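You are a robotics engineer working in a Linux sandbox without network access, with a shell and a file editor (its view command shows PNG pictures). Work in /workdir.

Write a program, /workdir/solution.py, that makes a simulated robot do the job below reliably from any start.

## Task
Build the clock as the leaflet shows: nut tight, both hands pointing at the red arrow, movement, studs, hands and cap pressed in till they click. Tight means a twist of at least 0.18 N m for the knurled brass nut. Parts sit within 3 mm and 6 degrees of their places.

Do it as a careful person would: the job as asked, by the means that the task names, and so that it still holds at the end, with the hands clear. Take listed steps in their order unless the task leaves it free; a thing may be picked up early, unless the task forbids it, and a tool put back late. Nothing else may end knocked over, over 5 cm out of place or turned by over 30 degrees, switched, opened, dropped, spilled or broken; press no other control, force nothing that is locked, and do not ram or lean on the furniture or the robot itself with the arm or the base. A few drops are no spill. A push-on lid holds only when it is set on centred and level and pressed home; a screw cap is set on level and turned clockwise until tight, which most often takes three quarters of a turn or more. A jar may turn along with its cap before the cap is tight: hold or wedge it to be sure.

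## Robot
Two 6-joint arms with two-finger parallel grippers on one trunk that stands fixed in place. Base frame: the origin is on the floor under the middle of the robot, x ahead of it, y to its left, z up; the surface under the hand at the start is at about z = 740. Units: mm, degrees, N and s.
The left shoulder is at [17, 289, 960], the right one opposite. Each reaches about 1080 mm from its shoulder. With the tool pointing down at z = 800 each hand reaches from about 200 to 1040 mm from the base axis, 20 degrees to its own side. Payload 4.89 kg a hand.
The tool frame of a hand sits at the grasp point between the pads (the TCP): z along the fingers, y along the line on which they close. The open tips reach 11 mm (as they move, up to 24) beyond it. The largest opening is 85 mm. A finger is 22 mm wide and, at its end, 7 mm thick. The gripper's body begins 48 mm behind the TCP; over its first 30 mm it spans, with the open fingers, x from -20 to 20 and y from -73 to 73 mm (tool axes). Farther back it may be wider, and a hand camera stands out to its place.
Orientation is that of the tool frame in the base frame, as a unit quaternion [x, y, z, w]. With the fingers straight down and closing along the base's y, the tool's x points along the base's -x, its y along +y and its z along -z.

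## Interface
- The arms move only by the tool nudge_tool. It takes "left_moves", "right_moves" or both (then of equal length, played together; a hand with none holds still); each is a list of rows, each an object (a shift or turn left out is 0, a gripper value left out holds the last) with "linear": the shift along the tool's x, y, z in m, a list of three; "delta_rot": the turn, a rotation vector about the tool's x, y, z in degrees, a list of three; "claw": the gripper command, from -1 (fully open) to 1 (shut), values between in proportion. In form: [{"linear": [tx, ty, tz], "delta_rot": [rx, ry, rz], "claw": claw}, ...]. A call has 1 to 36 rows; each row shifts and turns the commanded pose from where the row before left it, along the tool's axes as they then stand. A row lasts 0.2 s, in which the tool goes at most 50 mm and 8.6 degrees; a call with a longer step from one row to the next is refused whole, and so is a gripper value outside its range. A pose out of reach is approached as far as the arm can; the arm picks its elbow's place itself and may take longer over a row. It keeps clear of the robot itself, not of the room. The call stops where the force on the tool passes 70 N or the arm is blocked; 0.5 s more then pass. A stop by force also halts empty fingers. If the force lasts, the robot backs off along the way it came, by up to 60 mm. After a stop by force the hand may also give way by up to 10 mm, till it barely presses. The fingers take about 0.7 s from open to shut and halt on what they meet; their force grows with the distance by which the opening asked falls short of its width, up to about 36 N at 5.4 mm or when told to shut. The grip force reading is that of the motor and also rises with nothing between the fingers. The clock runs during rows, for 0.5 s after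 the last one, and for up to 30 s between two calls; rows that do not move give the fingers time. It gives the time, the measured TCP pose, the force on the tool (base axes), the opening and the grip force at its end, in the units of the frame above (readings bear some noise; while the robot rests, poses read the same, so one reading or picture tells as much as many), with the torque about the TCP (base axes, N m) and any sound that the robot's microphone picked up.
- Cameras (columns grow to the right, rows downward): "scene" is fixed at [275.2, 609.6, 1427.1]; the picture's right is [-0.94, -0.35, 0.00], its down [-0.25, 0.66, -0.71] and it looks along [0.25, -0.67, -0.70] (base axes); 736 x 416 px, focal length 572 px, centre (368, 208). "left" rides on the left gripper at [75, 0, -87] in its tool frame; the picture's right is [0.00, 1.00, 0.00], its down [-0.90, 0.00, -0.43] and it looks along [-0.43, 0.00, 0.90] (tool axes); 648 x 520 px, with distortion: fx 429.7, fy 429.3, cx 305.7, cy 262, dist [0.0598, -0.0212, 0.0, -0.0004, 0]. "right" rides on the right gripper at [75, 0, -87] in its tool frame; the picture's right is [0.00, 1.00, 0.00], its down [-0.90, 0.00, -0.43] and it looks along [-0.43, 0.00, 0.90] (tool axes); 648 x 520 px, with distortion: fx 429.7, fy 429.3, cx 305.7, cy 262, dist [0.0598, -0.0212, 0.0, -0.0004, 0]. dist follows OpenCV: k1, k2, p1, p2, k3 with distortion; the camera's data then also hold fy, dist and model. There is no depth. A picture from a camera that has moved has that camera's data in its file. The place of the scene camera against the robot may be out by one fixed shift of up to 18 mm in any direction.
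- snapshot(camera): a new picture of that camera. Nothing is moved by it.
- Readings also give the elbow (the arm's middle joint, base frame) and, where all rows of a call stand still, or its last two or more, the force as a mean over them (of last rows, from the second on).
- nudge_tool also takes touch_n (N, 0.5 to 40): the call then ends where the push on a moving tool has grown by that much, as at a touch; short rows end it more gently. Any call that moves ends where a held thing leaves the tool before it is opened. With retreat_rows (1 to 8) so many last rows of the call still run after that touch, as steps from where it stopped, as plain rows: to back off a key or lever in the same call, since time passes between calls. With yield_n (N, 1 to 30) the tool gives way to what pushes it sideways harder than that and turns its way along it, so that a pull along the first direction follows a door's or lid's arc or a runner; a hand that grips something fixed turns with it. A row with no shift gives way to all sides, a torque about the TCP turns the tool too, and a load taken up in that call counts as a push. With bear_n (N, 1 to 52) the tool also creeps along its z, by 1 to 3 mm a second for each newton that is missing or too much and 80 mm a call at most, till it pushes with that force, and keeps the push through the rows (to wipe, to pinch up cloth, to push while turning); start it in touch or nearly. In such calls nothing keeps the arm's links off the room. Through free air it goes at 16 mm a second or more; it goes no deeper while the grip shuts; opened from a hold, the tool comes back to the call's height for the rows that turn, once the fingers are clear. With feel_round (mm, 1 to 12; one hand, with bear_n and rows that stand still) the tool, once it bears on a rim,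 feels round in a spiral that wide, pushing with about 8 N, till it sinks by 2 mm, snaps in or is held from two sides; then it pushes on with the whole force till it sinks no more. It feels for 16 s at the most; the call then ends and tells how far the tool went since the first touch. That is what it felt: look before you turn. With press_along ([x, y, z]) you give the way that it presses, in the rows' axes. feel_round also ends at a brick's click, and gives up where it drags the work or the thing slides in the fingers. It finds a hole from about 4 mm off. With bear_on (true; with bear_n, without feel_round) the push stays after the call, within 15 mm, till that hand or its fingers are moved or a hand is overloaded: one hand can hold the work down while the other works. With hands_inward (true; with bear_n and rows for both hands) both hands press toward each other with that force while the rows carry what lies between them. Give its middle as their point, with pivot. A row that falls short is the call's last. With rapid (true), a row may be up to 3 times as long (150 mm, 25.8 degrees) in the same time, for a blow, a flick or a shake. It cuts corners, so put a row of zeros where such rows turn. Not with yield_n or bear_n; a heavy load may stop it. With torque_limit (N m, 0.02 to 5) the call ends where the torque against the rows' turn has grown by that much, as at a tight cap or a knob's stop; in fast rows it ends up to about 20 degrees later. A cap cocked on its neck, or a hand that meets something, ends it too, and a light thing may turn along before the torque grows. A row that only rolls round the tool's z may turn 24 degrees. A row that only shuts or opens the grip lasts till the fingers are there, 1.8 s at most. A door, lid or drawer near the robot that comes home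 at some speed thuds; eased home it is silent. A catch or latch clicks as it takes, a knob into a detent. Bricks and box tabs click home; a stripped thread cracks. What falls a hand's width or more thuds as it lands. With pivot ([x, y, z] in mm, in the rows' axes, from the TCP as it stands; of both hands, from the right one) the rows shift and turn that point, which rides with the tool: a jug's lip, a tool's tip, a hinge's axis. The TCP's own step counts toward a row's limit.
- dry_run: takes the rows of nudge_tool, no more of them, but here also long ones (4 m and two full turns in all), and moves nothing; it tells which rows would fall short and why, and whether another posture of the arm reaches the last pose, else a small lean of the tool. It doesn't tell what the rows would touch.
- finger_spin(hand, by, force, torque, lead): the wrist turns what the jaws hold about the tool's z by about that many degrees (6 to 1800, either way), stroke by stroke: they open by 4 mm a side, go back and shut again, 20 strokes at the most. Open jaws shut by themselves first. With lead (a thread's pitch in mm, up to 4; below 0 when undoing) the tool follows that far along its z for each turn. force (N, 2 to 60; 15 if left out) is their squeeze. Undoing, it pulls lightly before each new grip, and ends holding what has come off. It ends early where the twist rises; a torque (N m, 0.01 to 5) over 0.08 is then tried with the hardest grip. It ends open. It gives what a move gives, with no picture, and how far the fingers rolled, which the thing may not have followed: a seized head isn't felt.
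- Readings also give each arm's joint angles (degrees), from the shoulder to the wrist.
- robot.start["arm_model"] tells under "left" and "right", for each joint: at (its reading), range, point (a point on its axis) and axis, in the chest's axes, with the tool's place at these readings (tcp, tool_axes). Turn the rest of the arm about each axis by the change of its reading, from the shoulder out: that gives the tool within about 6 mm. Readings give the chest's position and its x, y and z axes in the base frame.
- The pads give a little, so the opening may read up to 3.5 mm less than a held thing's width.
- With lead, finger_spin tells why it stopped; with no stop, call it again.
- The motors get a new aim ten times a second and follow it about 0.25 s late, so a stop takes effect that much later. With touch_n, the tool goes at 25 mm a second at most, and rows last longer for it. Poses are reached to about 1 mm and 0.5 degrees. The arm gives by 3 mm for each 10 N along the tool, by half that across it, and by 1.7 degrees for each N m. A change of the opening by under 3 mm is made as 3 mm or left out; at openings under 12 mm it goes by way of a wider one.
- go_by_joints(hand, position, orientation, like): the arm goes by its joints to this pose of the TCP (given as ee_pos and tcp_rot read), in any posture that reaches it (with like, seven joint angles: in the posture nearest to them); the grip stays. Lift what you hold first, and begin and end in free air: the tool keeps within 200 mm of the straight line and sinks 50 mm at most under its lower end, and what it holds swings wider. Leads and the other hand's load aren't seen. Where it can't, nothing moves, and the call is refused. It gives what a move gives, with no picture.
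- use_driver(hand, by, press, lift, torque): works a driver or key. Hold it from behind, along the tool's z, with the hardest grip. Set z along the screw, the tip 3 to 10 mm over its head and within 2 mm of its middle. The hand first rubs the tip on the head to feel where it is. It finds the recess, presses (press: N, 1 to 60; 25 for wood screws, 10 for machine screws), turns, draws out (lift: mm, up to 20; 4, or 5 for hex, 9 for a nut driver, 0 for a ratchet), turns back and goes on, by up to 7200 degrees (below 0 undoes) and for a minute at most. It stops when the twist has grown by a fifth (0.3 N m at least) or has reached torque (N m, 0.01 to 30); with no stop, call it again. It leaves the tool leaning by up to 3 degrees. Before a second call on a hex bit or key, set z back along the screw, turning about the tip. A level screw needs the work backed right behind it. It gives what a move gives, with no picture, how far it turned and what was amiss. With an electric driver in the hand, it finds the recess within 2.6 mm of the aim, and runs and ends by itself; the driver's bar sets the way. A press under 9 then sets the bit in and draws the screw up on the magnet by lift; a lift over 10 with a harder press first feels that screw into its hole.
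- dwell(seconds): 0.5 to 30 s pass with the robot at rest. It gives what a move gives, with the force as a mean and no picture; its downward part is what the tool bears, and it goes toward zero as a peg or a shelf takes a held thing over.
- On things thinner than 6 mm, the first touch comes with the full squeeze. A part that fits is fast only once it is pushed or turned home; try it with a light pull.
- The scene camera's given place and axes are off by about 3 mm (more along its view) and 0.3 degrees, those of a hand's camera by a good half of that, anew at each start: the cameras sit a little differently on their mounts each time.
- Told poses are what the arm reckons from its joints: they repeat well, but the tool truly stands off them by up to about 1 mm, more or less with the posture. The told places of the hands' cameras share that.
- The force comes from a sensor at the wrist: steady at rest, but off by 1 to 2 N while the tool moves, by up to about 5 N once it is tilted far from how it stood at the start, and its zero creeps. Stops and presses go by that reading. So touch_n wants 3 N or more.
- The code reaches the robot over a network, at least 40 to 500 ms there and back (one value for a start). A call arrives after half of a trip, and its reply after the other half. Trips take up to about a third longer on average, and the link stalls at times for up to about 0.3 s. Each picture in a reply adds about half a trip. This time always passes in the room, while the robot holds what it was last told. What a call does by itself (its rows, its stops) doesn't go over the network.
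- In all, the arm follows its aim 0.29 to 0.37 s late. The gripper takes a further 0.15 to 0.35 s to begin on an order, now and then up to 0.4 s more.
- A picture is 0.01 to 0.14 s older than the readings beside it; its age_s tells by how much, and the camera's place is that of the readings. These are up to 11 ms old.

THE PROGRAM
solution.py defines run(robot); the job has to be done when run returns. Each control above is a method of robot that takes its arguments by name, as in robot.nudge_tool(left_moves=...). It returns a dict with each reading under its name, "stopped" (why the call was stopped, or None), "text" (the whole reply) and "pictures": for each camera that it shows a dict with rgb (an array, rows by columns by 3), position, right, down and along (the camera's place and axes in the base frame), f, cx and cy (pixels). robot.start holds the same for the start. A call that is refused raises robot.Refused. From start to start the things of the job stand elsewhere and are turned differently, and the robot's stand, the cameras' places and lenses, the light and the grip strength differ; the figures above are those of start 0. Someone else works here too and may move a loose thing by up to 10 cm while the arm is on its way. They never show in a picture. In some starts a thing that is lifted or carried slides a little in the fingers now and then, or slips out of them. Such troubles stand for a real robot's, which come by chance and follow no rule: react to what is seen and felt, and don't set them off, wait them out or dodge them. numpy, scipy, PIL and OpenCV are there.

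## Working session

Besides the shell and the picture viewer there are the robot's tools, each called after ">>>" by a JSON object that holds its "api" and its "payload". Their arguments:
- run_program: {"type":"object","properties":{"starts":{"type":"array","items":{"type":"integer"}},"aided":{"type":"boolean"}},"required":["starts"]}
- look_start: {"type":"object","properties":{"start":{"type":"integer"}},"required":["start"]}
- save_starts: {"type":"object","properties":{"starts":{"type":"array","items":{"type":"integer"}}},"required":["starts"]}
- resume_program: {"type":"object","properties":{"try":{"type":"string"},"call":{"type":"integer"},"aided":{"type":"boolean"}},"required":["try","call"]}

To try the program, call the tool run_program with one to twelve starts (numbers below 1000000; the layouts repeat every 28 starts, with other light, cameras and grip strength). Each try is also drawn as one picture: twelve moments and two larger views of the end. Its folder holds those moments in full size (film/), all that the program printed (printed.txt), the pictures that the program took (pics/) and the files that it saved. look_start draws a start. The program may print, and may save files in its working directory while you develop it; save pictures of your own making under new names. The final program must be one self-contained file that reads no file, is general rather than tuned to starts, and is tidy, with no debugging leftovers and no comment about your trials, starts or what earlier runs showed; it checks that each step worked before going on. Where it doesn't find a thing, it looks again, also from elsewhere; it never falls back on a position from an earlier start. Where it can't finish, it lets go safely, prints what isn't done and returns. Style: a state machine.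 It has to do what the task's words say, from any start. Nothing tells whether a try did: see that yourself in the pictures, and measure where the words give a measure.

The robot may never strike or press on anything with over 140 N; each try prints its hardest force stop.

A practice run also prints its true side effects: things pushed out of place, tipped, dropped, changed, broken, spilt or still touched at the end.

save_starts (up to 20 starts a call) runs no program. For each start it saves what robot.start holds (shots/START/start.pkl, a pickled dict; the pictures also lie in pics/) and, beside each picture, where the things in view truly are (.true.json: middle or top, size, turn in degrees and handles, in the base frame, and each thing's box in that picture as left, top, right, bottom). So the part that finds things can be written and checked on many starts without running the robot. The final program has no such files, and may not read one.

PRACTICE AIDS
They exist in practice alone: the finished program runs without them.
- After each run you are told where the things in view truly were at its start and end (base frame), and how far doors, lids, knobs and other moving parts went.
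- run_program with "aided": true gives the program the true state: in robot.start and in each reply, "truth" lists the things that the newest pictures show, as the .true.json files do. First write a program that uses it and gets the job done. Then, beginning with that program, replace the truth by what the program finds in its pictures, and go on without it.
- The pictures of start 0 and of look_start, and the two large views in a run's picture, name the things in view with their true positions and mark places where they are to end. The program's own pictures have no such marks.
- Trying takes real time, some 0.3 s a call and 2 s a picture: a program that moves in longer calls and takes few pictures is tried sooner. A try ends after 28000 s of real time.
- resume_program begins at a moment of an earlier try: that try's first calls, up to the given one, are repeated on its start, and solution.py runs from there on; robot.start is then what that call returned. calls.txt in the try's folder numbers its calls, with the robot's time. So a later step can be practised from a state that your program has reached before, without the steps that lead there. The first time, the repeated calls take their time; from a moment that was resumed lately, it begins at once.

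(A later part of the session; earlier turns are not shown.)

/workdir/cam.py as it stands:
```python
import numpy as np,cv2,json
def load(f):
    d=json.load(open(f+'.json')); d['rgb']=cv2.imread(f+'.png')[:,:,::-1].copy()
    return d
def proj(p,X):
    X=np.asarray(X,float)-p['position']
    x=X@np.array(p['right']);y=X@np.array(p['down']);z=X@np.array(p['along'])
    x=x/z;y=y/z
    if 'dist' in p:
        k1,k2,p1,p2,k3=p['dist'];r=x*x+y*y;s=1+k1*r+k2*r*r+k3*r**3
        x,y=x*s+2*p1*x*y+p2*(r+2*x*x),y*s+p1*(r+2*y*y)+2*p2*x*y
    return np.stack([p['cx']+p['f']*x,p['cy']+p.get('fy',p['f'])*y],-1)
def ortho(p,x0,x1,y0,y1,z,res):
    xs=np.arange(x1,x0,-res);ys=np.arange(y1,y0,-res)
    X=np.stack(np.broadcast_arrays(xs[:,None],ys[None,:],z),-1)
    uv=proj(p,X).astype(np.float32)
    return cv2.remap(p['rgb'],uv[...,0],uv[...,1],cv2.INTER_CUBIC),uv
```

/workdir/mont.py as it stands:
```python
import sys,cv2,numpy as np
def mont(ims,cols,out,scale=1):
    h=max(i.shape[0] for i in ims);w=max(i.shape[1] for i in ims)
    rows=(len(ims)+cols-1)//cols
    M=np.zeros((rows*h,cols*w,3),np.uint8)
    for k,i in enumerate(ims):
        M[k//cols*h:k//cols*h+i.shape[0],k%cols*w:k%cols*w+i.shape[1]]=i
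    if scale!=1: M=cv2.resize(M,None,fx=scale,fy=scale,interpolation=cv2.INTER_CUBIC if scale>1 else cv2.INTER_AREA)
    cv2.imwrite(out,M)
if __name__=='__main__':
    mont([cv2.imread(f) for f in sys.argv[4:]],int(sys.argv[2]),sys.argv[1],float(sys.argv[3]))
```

>>> {"api": "run_program", "payload": {"starts": [0,1,4,12], "aided": true}}

```text
start 0: the program crashed; ended at 64 s after 36 calls; force stops 0; side effects: none; picture: runs/008_start0/film.png
truly, at the start (base frame, mm): marbled clock dial middle [656.0, -22.0, 748.0], turned 179.0 degrees; yellow centre cover middle [690.0, 269.0, 745.0], turned 112.0 degrees; steel washer middle [709.0, -291.0, 758.0], turned -80.0 degrees; small orange stud middle [473.0, 234.0, 748.0], turned -94.0 degrees; large teal stud middle [454.0, 76.0, 750.0], turned -92.0 degrees; small orange stud middle [496.0, 138.0, 748.0], turned 57.0 degrees; small orange stud middle [558.0, 288.0, 748.0], turned 142.0 degrees; small orange stud middle [625.0, 186.0, 748.0], turned 29.0 degrees; large teal stud middle [583.0, 138.0, 760.0], turned -90.0 degrees; small orange stud middle [436.0, -141.0, 750.0], turned 143.0 degrees; small orange stud middle [541.0, -220.0, 760.0], turned -90.0 degrees; large teal stud middle [488.0, -285.0, 750.0], turned 53.0 degrees; large teal stud middle [583.0, -178.0, 760.0], turned -90.0 degrees; small orange stud middle [583.0, -220.0, 760.0], turned -90.0 degrees; small orange stud middle [616.0, -259.0, 748.0], turned -166.0 degrees; clock movement middle [723.0, 139.0, 758.0], turned -15.0 degrees
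truly, at the end (base frame, mm): marbled clock dial middle [656.0, -22.0, 748.0], turned 179.0 degrees; large teal stud middle [583.0, 138.0, 760.0], turned -90.0 degrees; small orange stud middle [541.0, -220.0, 760.0], turned -90.0 degrees; large teal stud middle [488.0, -285.0, 750.0], turned 53.0 degrees; large teal stud middle [583.0, -178.0, 760.0], turned -90.0 degrees; small orange stud middle [583.0, -220.0, 760.0], turned -90.0 degrees; small orange stud middle [616.0, -259.0, 748.0], turned -166.0 degrees; clock movement middle [723.0, 139.0, 758.0], turned -15.0 degrees; knurled brass nut middle [403.0, -306.0, 744.0], turned 122.0 degrees; short hour hand middle [683.0, -192.0, 759.0], turned -80.0 degrees; long minute hand middle [701.0, -234.0, 759.0], turned -80.0 degrees; stud holder middle [562.0, -220.0, 749.0], turned -90.0 degrees; stud holder middle [562.0, 180.0, 749.0], turned -90.0 degrees; parts rest middle [700.0, -239.0, 751.0], turned -80.0 degrees
0 7.0 [ 1.04 -0.38 -0.  ] [-0.002, 1.0, -0.001, 0.0]
1 20.0 [ 0.9  -0.51  0.05] [-0.002, 1.0, -0.001, 0.0]
2 5.0 [ 0.58 -0.65  0.16] [-0.002, 1.0, -0.001, -0.001]
3 14.0 [ 0.84 -0.02  0.75] [-0.002, 1.0, -0.001, 0.001]
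Traceback (most recent call last):
  File "solution.py", line 92, in run
    o=b.take(robot.nudge_tool(right_moves=[{'linear':list(DOWN.T@d/n/1000)}]*n))
             ~~~~~~~~~~~~~~~~^^^^^^^^^^^^^^^^^^^^^^^^^^^^^^^^^^^^^^^^^^^^^^^^^^
Refused: row 1 steps farther than a row can; nothing moved

start 1: the program crashed; ended at 47 s after 36 calls; force stops 0; side effects: none; picture: runs/008_start1/film.png
truly, at the start (base frame, mm): marbled clock dial middle [572.0, 23.0, 748.0], turned -90.0 degrees; yellow centre cover middle [402.0, 67.0, 745.0], turned -56.0 degrees; steel washer middle [675.0, -215.0, 758.0], turned -90.0 degrees; small orange stud middle [488.0, 303.0, 748.0], turned -54.0 degrees; large teal stud middle [401.0, 192.0, 750.0], turned 75.0 degrees; small orange stud middle [362.0, 120.0, 748.0], turned -8.0 degrees; small orange stud middle [619.0, 260.0, 748.0], turned 116.0 degrees; small orange stud middle [583.0, 230.0, 760.0], turned -90.0 degrees; large teal stud middle [679.0, 161.0, 750.0], turned 72.0 degrees; small orange stud middle [474.0, -132.0, 748.0], turned 144.0 degrees; small orange stud middle [542.0, -167.0, 760.0], turned -81.0 degrees; large teal stud middle [481.0, -302.0, 750.0], turned 8.0 degrees; large teal stud middle [576.0, -118.0, 760.0], turned -81.0 degrees; small orange stud middle [583.0, -160.0, 760.0], turned -81.0 degrees; small orange stud middle [590.0, -201.0, 760.0], turned -81.0 degrees; clock movement middle [773.0, 185.0, 766.0], turned -69.0 degrees
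truly, at the end (base frame, mm): marbled clock dial middle [572.0, 23.0, 748.0], turned -90.0 degrees; yellow centre cover middle [402.0, 67.0, 745.0], turned -56.0 degrees; steel washer middle [675.0, -215.0, 758.0], turned -90.0 degrees; small orange stud middle [488.0, 303.0, 748.0], turned -54.0 degrees; large teal stud middle [401.0, 192.0, 750.0], turned 75.0 degrees; small orange stud middle [362.0, 120.0, 748.0], turned -8.0 degrees; small orange stud middle [619.0, 260.0, 748.0], turned 116.0 degrees; small orange stud middle [583.0, 230.0, 760.0], turned -90.0 degrees; large teal stud middle [679.0, 161.0, 750.0], turned 72.0 degrees; small orange stud middle [474.0, -132.0, 748.0], turned 144.0 degrees; small orange stud middle [542.0, -167.0, 760.0], turned -81.0 degrees; large teal stud middle [481.0, -302.0, 750.0], turned 8.0 degrees; large teal stud middle [576.0, -118.0, 760.0], turned -81.0 degrees; small orange stud middle [583.0, -160.0, 760.0], turned -81.0 degrees; small orange stud middle [590.0, -201.0, 760.0], turned -81.0 degrees; clock movement middle [773.0, 185.0, 766.0], turned -69.0 degrees
0 7.0 [-3.26  2.32 -0.4 ] [0.975, 0.22, 0.004, 0.008]
1 20.0 [-16.8   31.79  -0.65] [0.975, 0.22, 0.004, 0.008]
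2 5.0 [-22.72  24.25  -0.94] [0.975, 0.22, 0.004, 0.008]
3 14.0 [-1.16 41.98 -1.05] [0.975, 0.22, 0.004, 0.008]
Traceback (most recent call last):
  File "solution.py", line 92, in run
    o=b.take(robot.nudge_tool(right_moves=[{'linear':list(DOWN.T@d/n/1000)}]*n))
             ~~~~~~~~~~~~~~~~^^^^^^^^^^^^^^^^^^^^^^^^^^^^^^^^^^^^^^^^^^^^^^^^^^
Refused: row 1 steps farther than a row can; nothing moved

start 4: the program crashed; ended at 60 s after 36 calls; force stops 0; side effects: none; picture: runs/008_start4/film.png
truly, at the start (base frame, mm): marbled clock dial middle [634.0, 36.0, 748.0], turned -86.0 degrees; yellow centre cover middle [738.0, 285.0, 745.0], turned -94.0 degrees; steel washer middle [685.0, -234.0, 758.0], turned -95.0 degrees; small orange stud middle [551.0, 318.0, 748.0], turned -42.0 degrees; large teal stud middle [496.0, 264.0, 760.0], turned -119.0 degrees; small orange stud middle [498.0, 155.0, 748.0], turned 44.0 degrees; small orange stud middle [712.0, 293.0, 758.0], turned -130.0 degrees; small orange stud middle [568.0, 232.0, 748.0], turned -164.0 degrees; large teal stud middle [633.0, 219.0, 750.0], turned 44.0 degrees; small orange stud middle [539.0, -115.0, 748.0], turned -143.0 degrees; small orange stud middle [487.0, -191.0, 748.0], turned 91.0 degrees; large teal stud middle [562.0, -281.0, 750.0], turned 178.0 degrees; large teal stud middle [598.0, -144.0, 760.0], turned -90.0 degrees; small orange stud middle [598.0, -186.0, 760.0], turned -90.0 degrees; small orange stud middle [599.0, -228.0, 760.0], turned -90.0 degrees; clock movement middle [716.0, 199.0, 758.0], turned 0.0 degrees
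truly, at the end (base frame, mm): marbled clock dial middle [634.0, 36.0, 748.0], turned -86.0 degrees; yellow centre cover middle [738.0, 285.0, 745.0], turned -94.0 degrees; steel washer middle [685.0, -234.0, 758.0], turned -95.0 degrees; small orange stud middle [551.0, 318.0, 748.0], turned -42.0 degrees; large teal stud middle [496.0, 264.0, 760.0], turned -119.0 degrees; small orange stud middle [498.0, 155.0, 748.0], turned 44.0 degrees; small orange stud middle [712.0, 293.0, 758.0], turned -130.0 degrees; small orange stud middle [568.0, 232.0, 748.0], turned -164.0 degrees; large teal stud middle [633.0, 219.0, 750.0], turned 44.0 degrees; small orange stud middle [539.0, -115.0, 748.0], turned -143.0 degrees; small orange stud middle [487.0, -191.0, 748.0], turned 91.0 degrees; large teal stud middle [562.0, -281.0, 750.0], turned 178.0 degrees; large teal stud middle [598.0, -144.0, 760.0], turned -90.0 degrees; small orange stud middle [598.0, -186.0, 760.0], turned -90.0 degrees; small orange stud middle [599.0, -228.0, 760.0], turned -90.0 degrees; clock movement middle [716.0, 199.0, 758.0], turned 0.0 degrees
0 7.0 [ 0.24 -0.68  0.1 ] [-0.001, 1.0, 0.001, 0.001]
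1 20.0 [-0.3  -1.11  0.35] [-0.001, 1.0, 0.001, 0.001]
2 5.0 [ 0.48 -0.75  0.36] [-0.001, 1.0, 0.0, 0.0]
3 14.0 [ 0.04 -1.22  0.15] [-0.001, 1.0, 0.001, 0.001]
Traceback (most recent call last):
  File "solution.py", line 92, in run
    o=b.take(robot.nudge_tool(right_moves=[{'linear':list(DOWN.T@d/n/1000)}]*n))
             ~~~~~~~~~~~~~~~~^^^^^^^^^^^^^^^^^^^^^^^^^^^^^^^^^^^^^^^^^^^^^^^^^^
Refused: row 1 steps farther than a row can; nothing moved

start 12: the program crashed; ended at 52 s after 36 calls; force stops 0; side effects: none; picture: runs/008_start12/film.png
truly, at the start (base frame, mm): marbled clock dial middle [660.0, -23.0, 748.0], turned -88.0 degrees; yellow centre cover middle [706.0, 233.0, 745.0], turned -9.0 degrees; steel washer middle [713.0, -314.0, 758.0], turned -95.0 degrees; small orange stud middle [486.0, 239.0, 748.0], turned 70.0 degrees; large teal stud middle [541.0, 180.0, 760.0], turned -90.0 degrees; small orange stud middle [473.0, 137.0, 748.0], turned -63.0 degrees; small orange stud middle [635.0, 239.0, 748.0], turned 150.0 degrees; small orange stud middle [641.0, 195.0, 748.0], turned 56.0 degrees; large teal stud middle [583.0, 138.0, 760.0], turned -90.0 degrees; small orange stud middle [484.0, -197.0, 748.0], turned -51.0 degrees; small orange stud middle [546.0, -228.0, 760.0], turned -97.0 degrees; large teal stud middle [456.0, -331.0, 750.0], turned -127.0 degrees; large teal stud middle [592.0, -191.0, 760.0], turned -97.0 degrees; small orange stud middle [588.0, -233.0, 760.0], turned -97.0 degrees; small orange stud middle [597.0, -316.0, 748.0], turned -32.0 degrees; clock movement middle [670.0, 124.0, 758.0], turned -132.0 degrees
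truly, at the end (base frame, mm): marbled clock dial middle [660.0, -23.0, 748.0], turned -88.0 degrees; yellow centre cover middle [706.0, 233.0, 745.0], turned -9.0 degrees; steel washer middle [713.0, -314.0, 758.0], turned -95.0 degrees; small orange stud middle [486.0, 239.0, 748.0], turned 70.0 degrees; large teal stud middle [541.0, 180.0, 760.0], turned -90.0 degrees; small orange stud middle [473.0, 137.0, 748.0], turned -63.0 degrees; small orange stud middle [635.0, 239.0, 748.0], turned 150.0 degrees; small orange stud middle [641.0, 195.0, 748.0], turned 56.0 degrees; large teal stud middle [583.0, 138.0, 760.0], turned -90.0 degrees; small orange stud middle [484.0, -197.0, 748.0], turned -51.0 degrees; small orange stud middle [546.0, -228.0, 760.0], turned -97.0 degrees; large teal stud middle [456.0, -331.0, 750.0], turned -127.0 degrees; large teal stud middle [592.0, -191.0, 760.0], turned -97.0 degrees; small orange stud middle [588.0, -233.0, 760.0], turned -97.0 degrees; small orange stud middle [597.0, -316.0, 748.0], turned -32.0 degrees; clock movement middle [670.0, 124.0, 758.0], turned -132.0 degrees
0 7.0 [-0.06 -0.48 -0.1 ] [0.001, 1.0, 0.002, 0.002]
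1 20.0 [-0.1  -0.91 -0.25] [0.001, 1.0, 0.003, 0.002]
2 5.0 [ 0.08 -0.35 -0.24] [0.001, 1.0, 0.002, 0.002]
3 14.0 [-0.16 -0.52 -0.55] [0.001, 1.0, 0.002, 0.002]
Traceback (most recent call last):
  File "solution.py", line 92, in run
    o=b.take(robot.nudge_tool(right_moves=[{'linear':list(DOWN.T@d/n/1000)}]*n))
             ~~~~~~~~~~~~~~~~^^^^^^^^^^^^^^^^^^^^^^^^^^^^^^^^^^^^^^^^^^^^^^^^^^
Refused: row 1 steps farther than a row can; nothing moved
```

```bash
cd /workdir; cat > t.py <<'E'
from cam import *
from mont import mont
ims=[]
for f,c in [('runs/008_start0/left0',(656,-22,179)),('runs/008_start4/right5',(634,36,-86)),('runs/008_start12/right4',(660,-23,-88))]:
    p=load(f)
    for k in range(12):
        a=np.radians(c[2]+90+30*k);x=c[0]+76*np.cos(a);y=c[1]+76*np.sin(a)
        im,_=ortho(p,x-8,x+8,y-8,y+8,756.,0.1);ims.append(im[:160,:160,::-1])
mont(ims,12,'v/a.png')
ims=[]
for f in ['runs/008_start0/left6','runs/008_start4/right6','runs/008_start12/right6']:
    ims.append(cv2.resize(np.uint8(255*(cv2.imread(f+'.png')[270:430,220:420]/255.)**.7),None,fx=3.2,fy=3.2,interpolation=cv2.INTER_CUBIC))
mont(ims,3,'v/b.png')
a=cv2.imread('v/a.png');b=cv2.imread('v/b.png');cv2.imwrite('v/a.png',np.vstack([a,b]))
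E
python3 t.py
```

```text
(no output)
```

View /workdir/v/a.png

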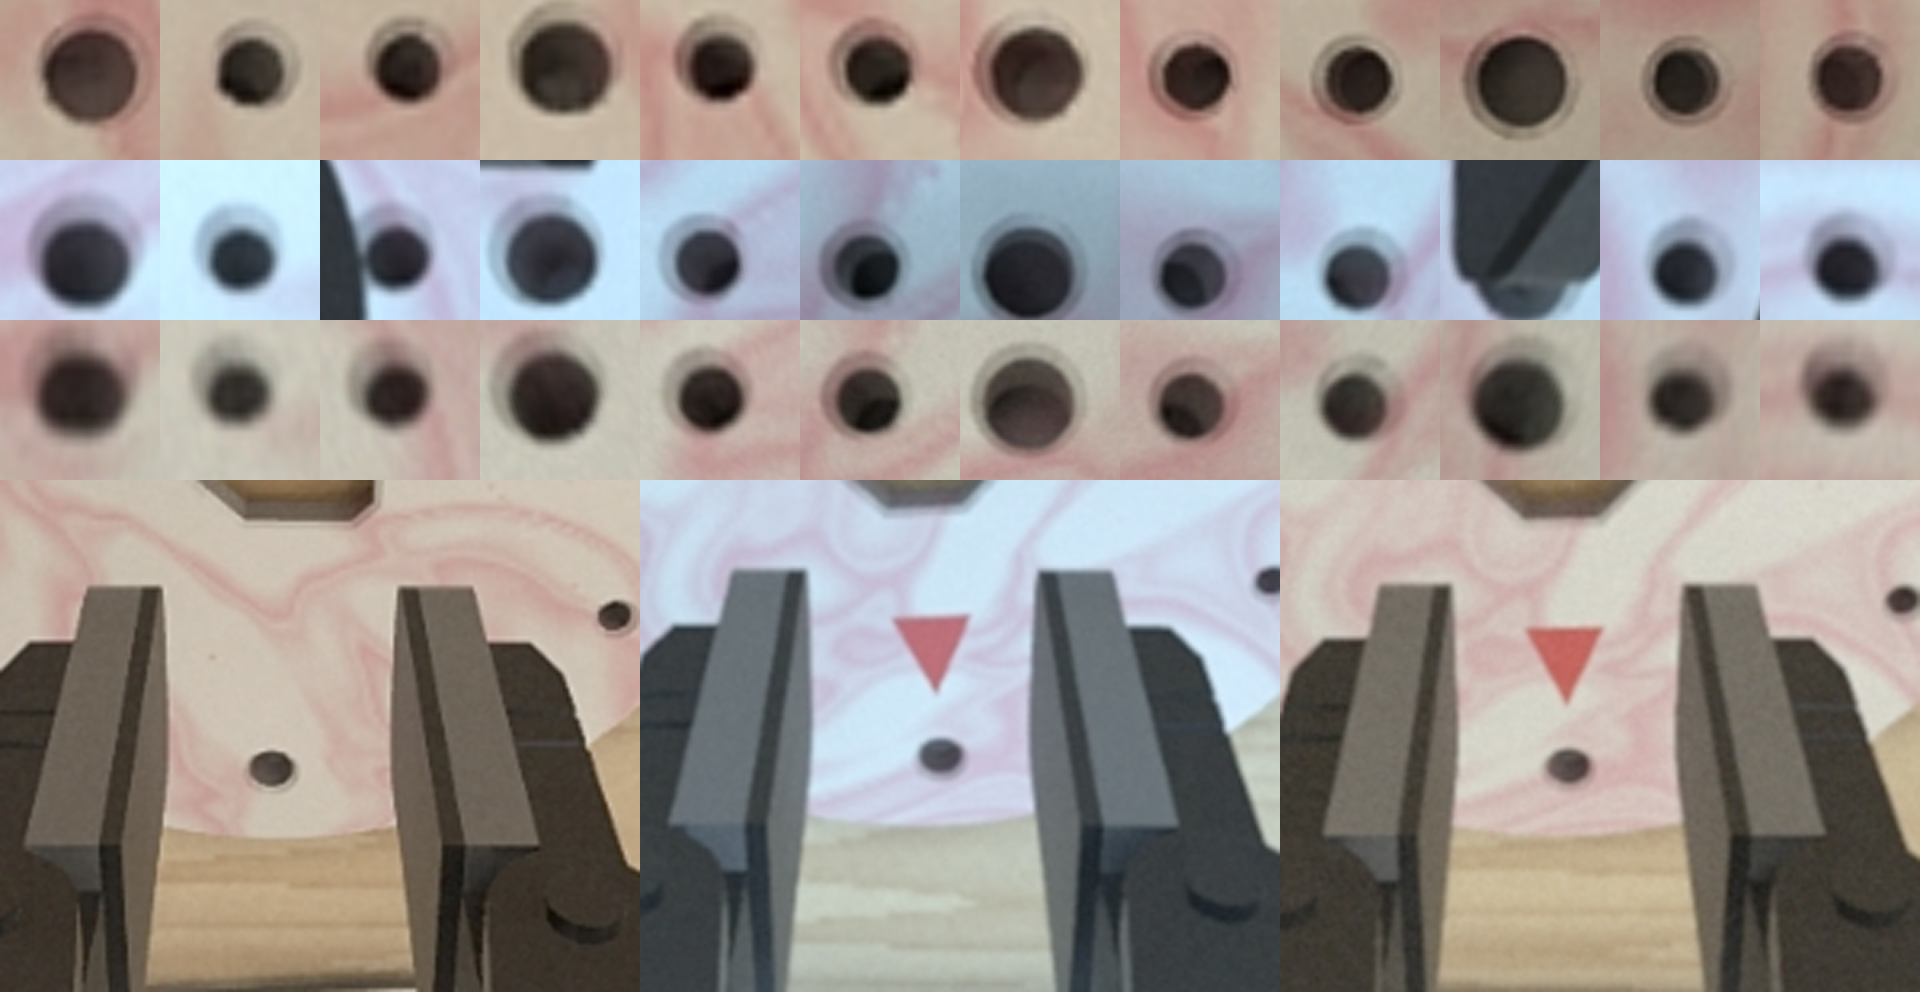

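```bash
cd /workdir; cat > t.py <<'E'
from cam import *
from scipy.optimize import least_squares
from scipy.spatial.transform import Rotation as Rot
np.set_printoptions(precision=2,suppress=True,linewidth=200)
def holes(p,c):
    out=[]
    for k in range(12):
        a=np.radians(c[2]+90+30*k);x=c[0]+76*np.cos(a);y=c[1]+76*np.sin(a)
        im,uv=ortho(p,x-9,x+9,y-9,y+9,754.8,0.2)
        if uv.min()<1 or uv[...,0].max()>646 or uv[...,1].max()>518: continue
        g=im[...,0].astype(float);hi=np.percentile(g,70);lo=np.percentile(g,4)
        n,lab,st,ce=cv2.connectedComponentsWithStats((g<(hi*.5+lo*.5)).astype(np.uint8))
        r=4.5 if k%3==0 else 3.3
        for i in range(1,n):
            if abs(np.sqrt(st[i,4]/np.pi)*.2-r)<.45 and st[i,0]>0 and st[i,1]>0 and st[i,0]+st[i,2]<90 and st[i,1]+st[i,3]<90:
                out.append((k,proj(p,[x+9-ce[i,1]*.2,y+9-ce[i,0]*.2,754.8])))
    return out
for s,c in [(0,(656,-22,179)),(4,(634,36,-86)),(12,(660,-23,-88)),(1,(572,23,-90))]:
  for h in ['left','right']:
    ps=[load(f'runs/008_start{s}/{h}{k}') for k in range(7)]
    H=[holes(p,c) for p in ps]
    def res(x,use,ring=None):
        r=[]
        for i in use:
            p=ps[i]
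            if not H[i]: continue
            C=np.array([p['right'],p['down'],p['along']]).T;T=Rot.from_quat(p['rot']).as_matrix()
            C2=C@Rot.from_rotvec(x[7:10],degrees=True).as_matrix()
            q=dict(p,position=p['position']+T@x[4:7],right=C2[:,0],down=C2[:,1],along=C2[:,2])
            a=np.radians(x[3]+90+30*np.array([k for k,_ in H[i]]))
            X=np.stack([x[0]+x[10]*np.cos(a),x[1]+x[10]*np.sin(a),a*0+x[2]],1)
            r.append((proj(q,X)-np.array([u for _,u in H[i]])).ravel())
        return np.r_[np.concatenate(r),x[4:7]*.1,x[7:10],(x[2]-754.8)*.3,(x[10]-76)*(100 if ring else 0)]
    for use,ring in [(range(7),0),(range(7),1),([0,1,2],1),([0,1],1)]:
        o=least_squares(res,[c[0],c[1],754.8,c[2],0,0,0,0,0,0,76],args=(use,ring))
        print(s,h,[len(H[i]) for i in use],o.x-[c[0],c[1],754.8,c[2],0,0,0,0,0,0,0],'rms %.2f'%o.fun.std())
    p=ps[6];g=p['rgb'].astype(float).max(2)
    row=np.argmin(np.diff(g[285:325,255:265].mean(1)))+285.5
    l=np.argmax(np.diff(g[int(row)+35:int(row)+45,240:310].mean(0)))+240.5; r=np.argmin(np.diff(g[int(row)+35:int(row)+45,310:380].mean(0)))+310.5
    print('   finger',row,l,r,p['gap'],'nominal',proj(p,np.array(p['tcp'])+np.array([[11,0,24.1],[0,-p['gap']/2,24],[0,p['gap']/2,24]])@Rot.from_quat(p['rot']).as_matrix().T).ravel())
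E
python3 t.py
```

```text
0 left [12, 12, 12, 12, 12, 10, 10] [ 1.01 -0.37  0.17 -0.1  -0.15 -0.76  1.   -0.06  0.12  0.05 76.74] rms 0.21
0 left [12, 12, 12, 12, 12, 10, 10] [ 0.89 -0.31  1.22 -0.11 -1.43 -0.69  1.54  0.08  0.11  0.07 76.  ] rms 0.30
0 left [12, 12, 12] [ 0.97 -0.44  0.49 -0.11 -1.02 -0.22  2.92 -0.01  0.01  0.02 76.  ] rms 0.18
0 left [12, 12] [ 1.08 -0.32  0.34 -0.09 -1.15 -0.35  3.02 -0.02  0.06  0.03 76.  ] rms 0.08
   finger 302.5 272.5 341.5 21.5 nominal [306.9  295.38 271.71 326.66 341.83 326.83]
0 right [12, 12, 12, 12, 12, 9, 10] [ 0.17  0.38 -0.18  0.18 -0.41  1.3  -4.54  0.2   0.27 -0.14 77.1 ] rms 0.20
0 right [12, 12, 12, 12, 12, 9, 10] [ 0.03  0.38  1.38  0.18 -2.46  1.31 -3.71  0.43  0.27 -0.13 76.  ] rms 0.39
0 right [12, 12, 12] [ 0.18  0.38 -0.48 -0.12 -1.36  2.02 -0.84  0.17  0.06  0.11 76.  ] rms 0.20
0 right [12, 12] [ 0.35  0.45 -0.13 -0.03 -1.39  1.86 -1.18  0.14  0.09  0.02 76.  ] rms 0.11
   finger 295.5 264.5 332.5 21.5 nominal [306.27 296.81 271.31 327.86 341.06 328.03]
4 left [12, 12, 12, 12, 12, 10, 10] [-0.07 -0.46 -0.02 -0.48 -1.65  1.57  1.17  0.42 -0.19  0.05 76.97] rms 0.21
4 left [12, 12, 12, 12, 12, 10, 10] [-0.19 -0.45  1.34 -0.48 -3.4   1.61  1.84  0.62 -0.2   0.05 76.  ] rms 0.37
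4 left [12, 12, 12] [-0.11 -0.43  0.49 -0.38 -1.99  0.67  3.9   0.26  0.02  0.   76.  ] rms 0.14
4 left [12, 12] [-0.08 -0.41  0.43 -0.37 -2.08  0.55  3.9   0.27  0.04  0.01 76.  ] rms 0.13
   finger 303.5 268.5 338.5 21.3 nominal [306.66 296.05 271.95 327.43 341.4  327.32]
4 right [12, 12, 12, 12, 12, 10, 10] [-0.06  0.28 -0.87 -0.35 -1.88 -0.49  0.86 -0.01  0.05 -0.31 77.07] rms 0.14
4 right [12, 12, 12, 12, 12, 10, 10] [-0.2   0.29  0.64 -0.35 -3.81 -0.47  1.6   0.21  0.05 -0.31 76.  ] rms 0.36
4 right [12, 12, 12] [-0.08  0.27  0.23 -0.6  -3.02 -0.33  2.88  0.02 -0.01 -0.08 76.  ] rms 0.13
4 right [12, 12] [-0.09  0.21  0.31 -0.66 -3.   -0.21  2.78  0.03 -0.06 -0.02 76.  ] rms 0.11
   finger 297.5 273.5 341.5 20.8 nominal [304.19 295.02 270.63 326.26 338.02 326.07]
12 left [12, 12, 12, 12, 12, 11, 10] [-0.42 -0.49 -0.68 -0.3   0.24 -0.54 -1.32 -0.07 -0.11 -0.01 77.03] rms 0.18
12 left [12, 12, 12, 12, 12, 11, 10] [-0.57 -0.4   0.77 -0.29 -1.55 -0.47 -0.54  0.11 -0.11 -0.02 76.  ] rms 0.35
12 left [12, 12, 12] [-0.35 -0.45 -0.08 -0.32 -0.78 -0.92  1.13 -0.07 -0.04  0.01 76.  ] rms 0.16
12 left [12, 12] [-0.37 -0.55  0.11 -0.29 -0.7  -0.98  0.95 -0.07 -0.04 -0.01 76.  ] rms 0.09
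   finger 299.5 274.5 342.5 21.7 nominal [305.58 297.04 270.25 328.27 340.86 328.26]
12 right [12, 12, 12, 12, 12, 11, 10] [ 0.12  0.11  0.68 -0.52 -0.16 -1.3  -1.25  0.21  0.18  0.2  76.79] rms 0.18
12 right [12, 12, 12, 12, 12, 11, 10] [ 0.03  0.11  1.79 -0.52 -1.64 -1.3  -0.74  0.38  0.18  0.2  76.  ] rms 0.31
12 right [12, 12, 12] [ 0.11  0.1   0.18 -0.42 -0.92 -1.15  1.65  0.2   0.16  0.09 76.  ] rms 0.12
12 right [12, 12] [ 0.12  0.14  0.18 -0.42 -0.94 -1.16  1.64  0.19  0.17  0.1  76.  ] rms 0.12
   finger 302.5 275.5 343.5 21.7 nominal [304.44 293.29 269.21 324.62 339.77 324.57]
1 left [12, 12, 12, 12, 12, 12, 10] [-0.03 -0.64 -0.43 -0.01  1.39  1.86  0.18 -0.01  0.05  0.19 76.74] rms 0.23
1 left [12, 12, 12, 12, 12, 12, 10] [-0.15 -0.57  0.63 -0.02  0.07  1.9   0.71  0.13  0.06  0.19 76.  ] rms 0.32
1 left [12, 12, 12] [ 0.05 -0.59  0.27  0.13  0.49  1.68  1.61  0.04  0.09  0.04 76.  ] rms 0.16
1 left [12, 12] [ 0.12 -0.49  0.19  0.15  0.62  1.58  1.74 -0.02  0.13  0.04 76.  ] rms 0.07
   finger 306.5 265.5 333.5 21.1 nominal [306.35 298.35 271.9  329.58 340.7  329.58]
1 right [11, 11, 11, 11, 11, 11, 10] [ 0.45 -0.16 -1.16 -0.03  2.72  1.26 -8.02  0.04  0.24  0.2  81.41] rms 0.26
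1 right [11, 11, 11, 11, 11, 11, 10] [ 0.39 -0.1   0.25 -0.05 -2.52  1.28  6.63  0.04  0.23  0.22 76.  ] rms 0.30
1 right [11, 11, 11] [ 0.4  -0.22  0.75  0.01 -2.48  1.34  6.18  0.04  0.2   0.16 76.  ] rms 0.16
1 right [11, 11] [ 0.39 -0.15  0.69  0.1  -2.3   1.33  6.25 -0.    0.23  0.09 76.  ] rms 0.14
   finger 305.5 264.5 335.5 21.1 nominal [305.53 296.19 271.37 327.38 339.75 327.33]
```

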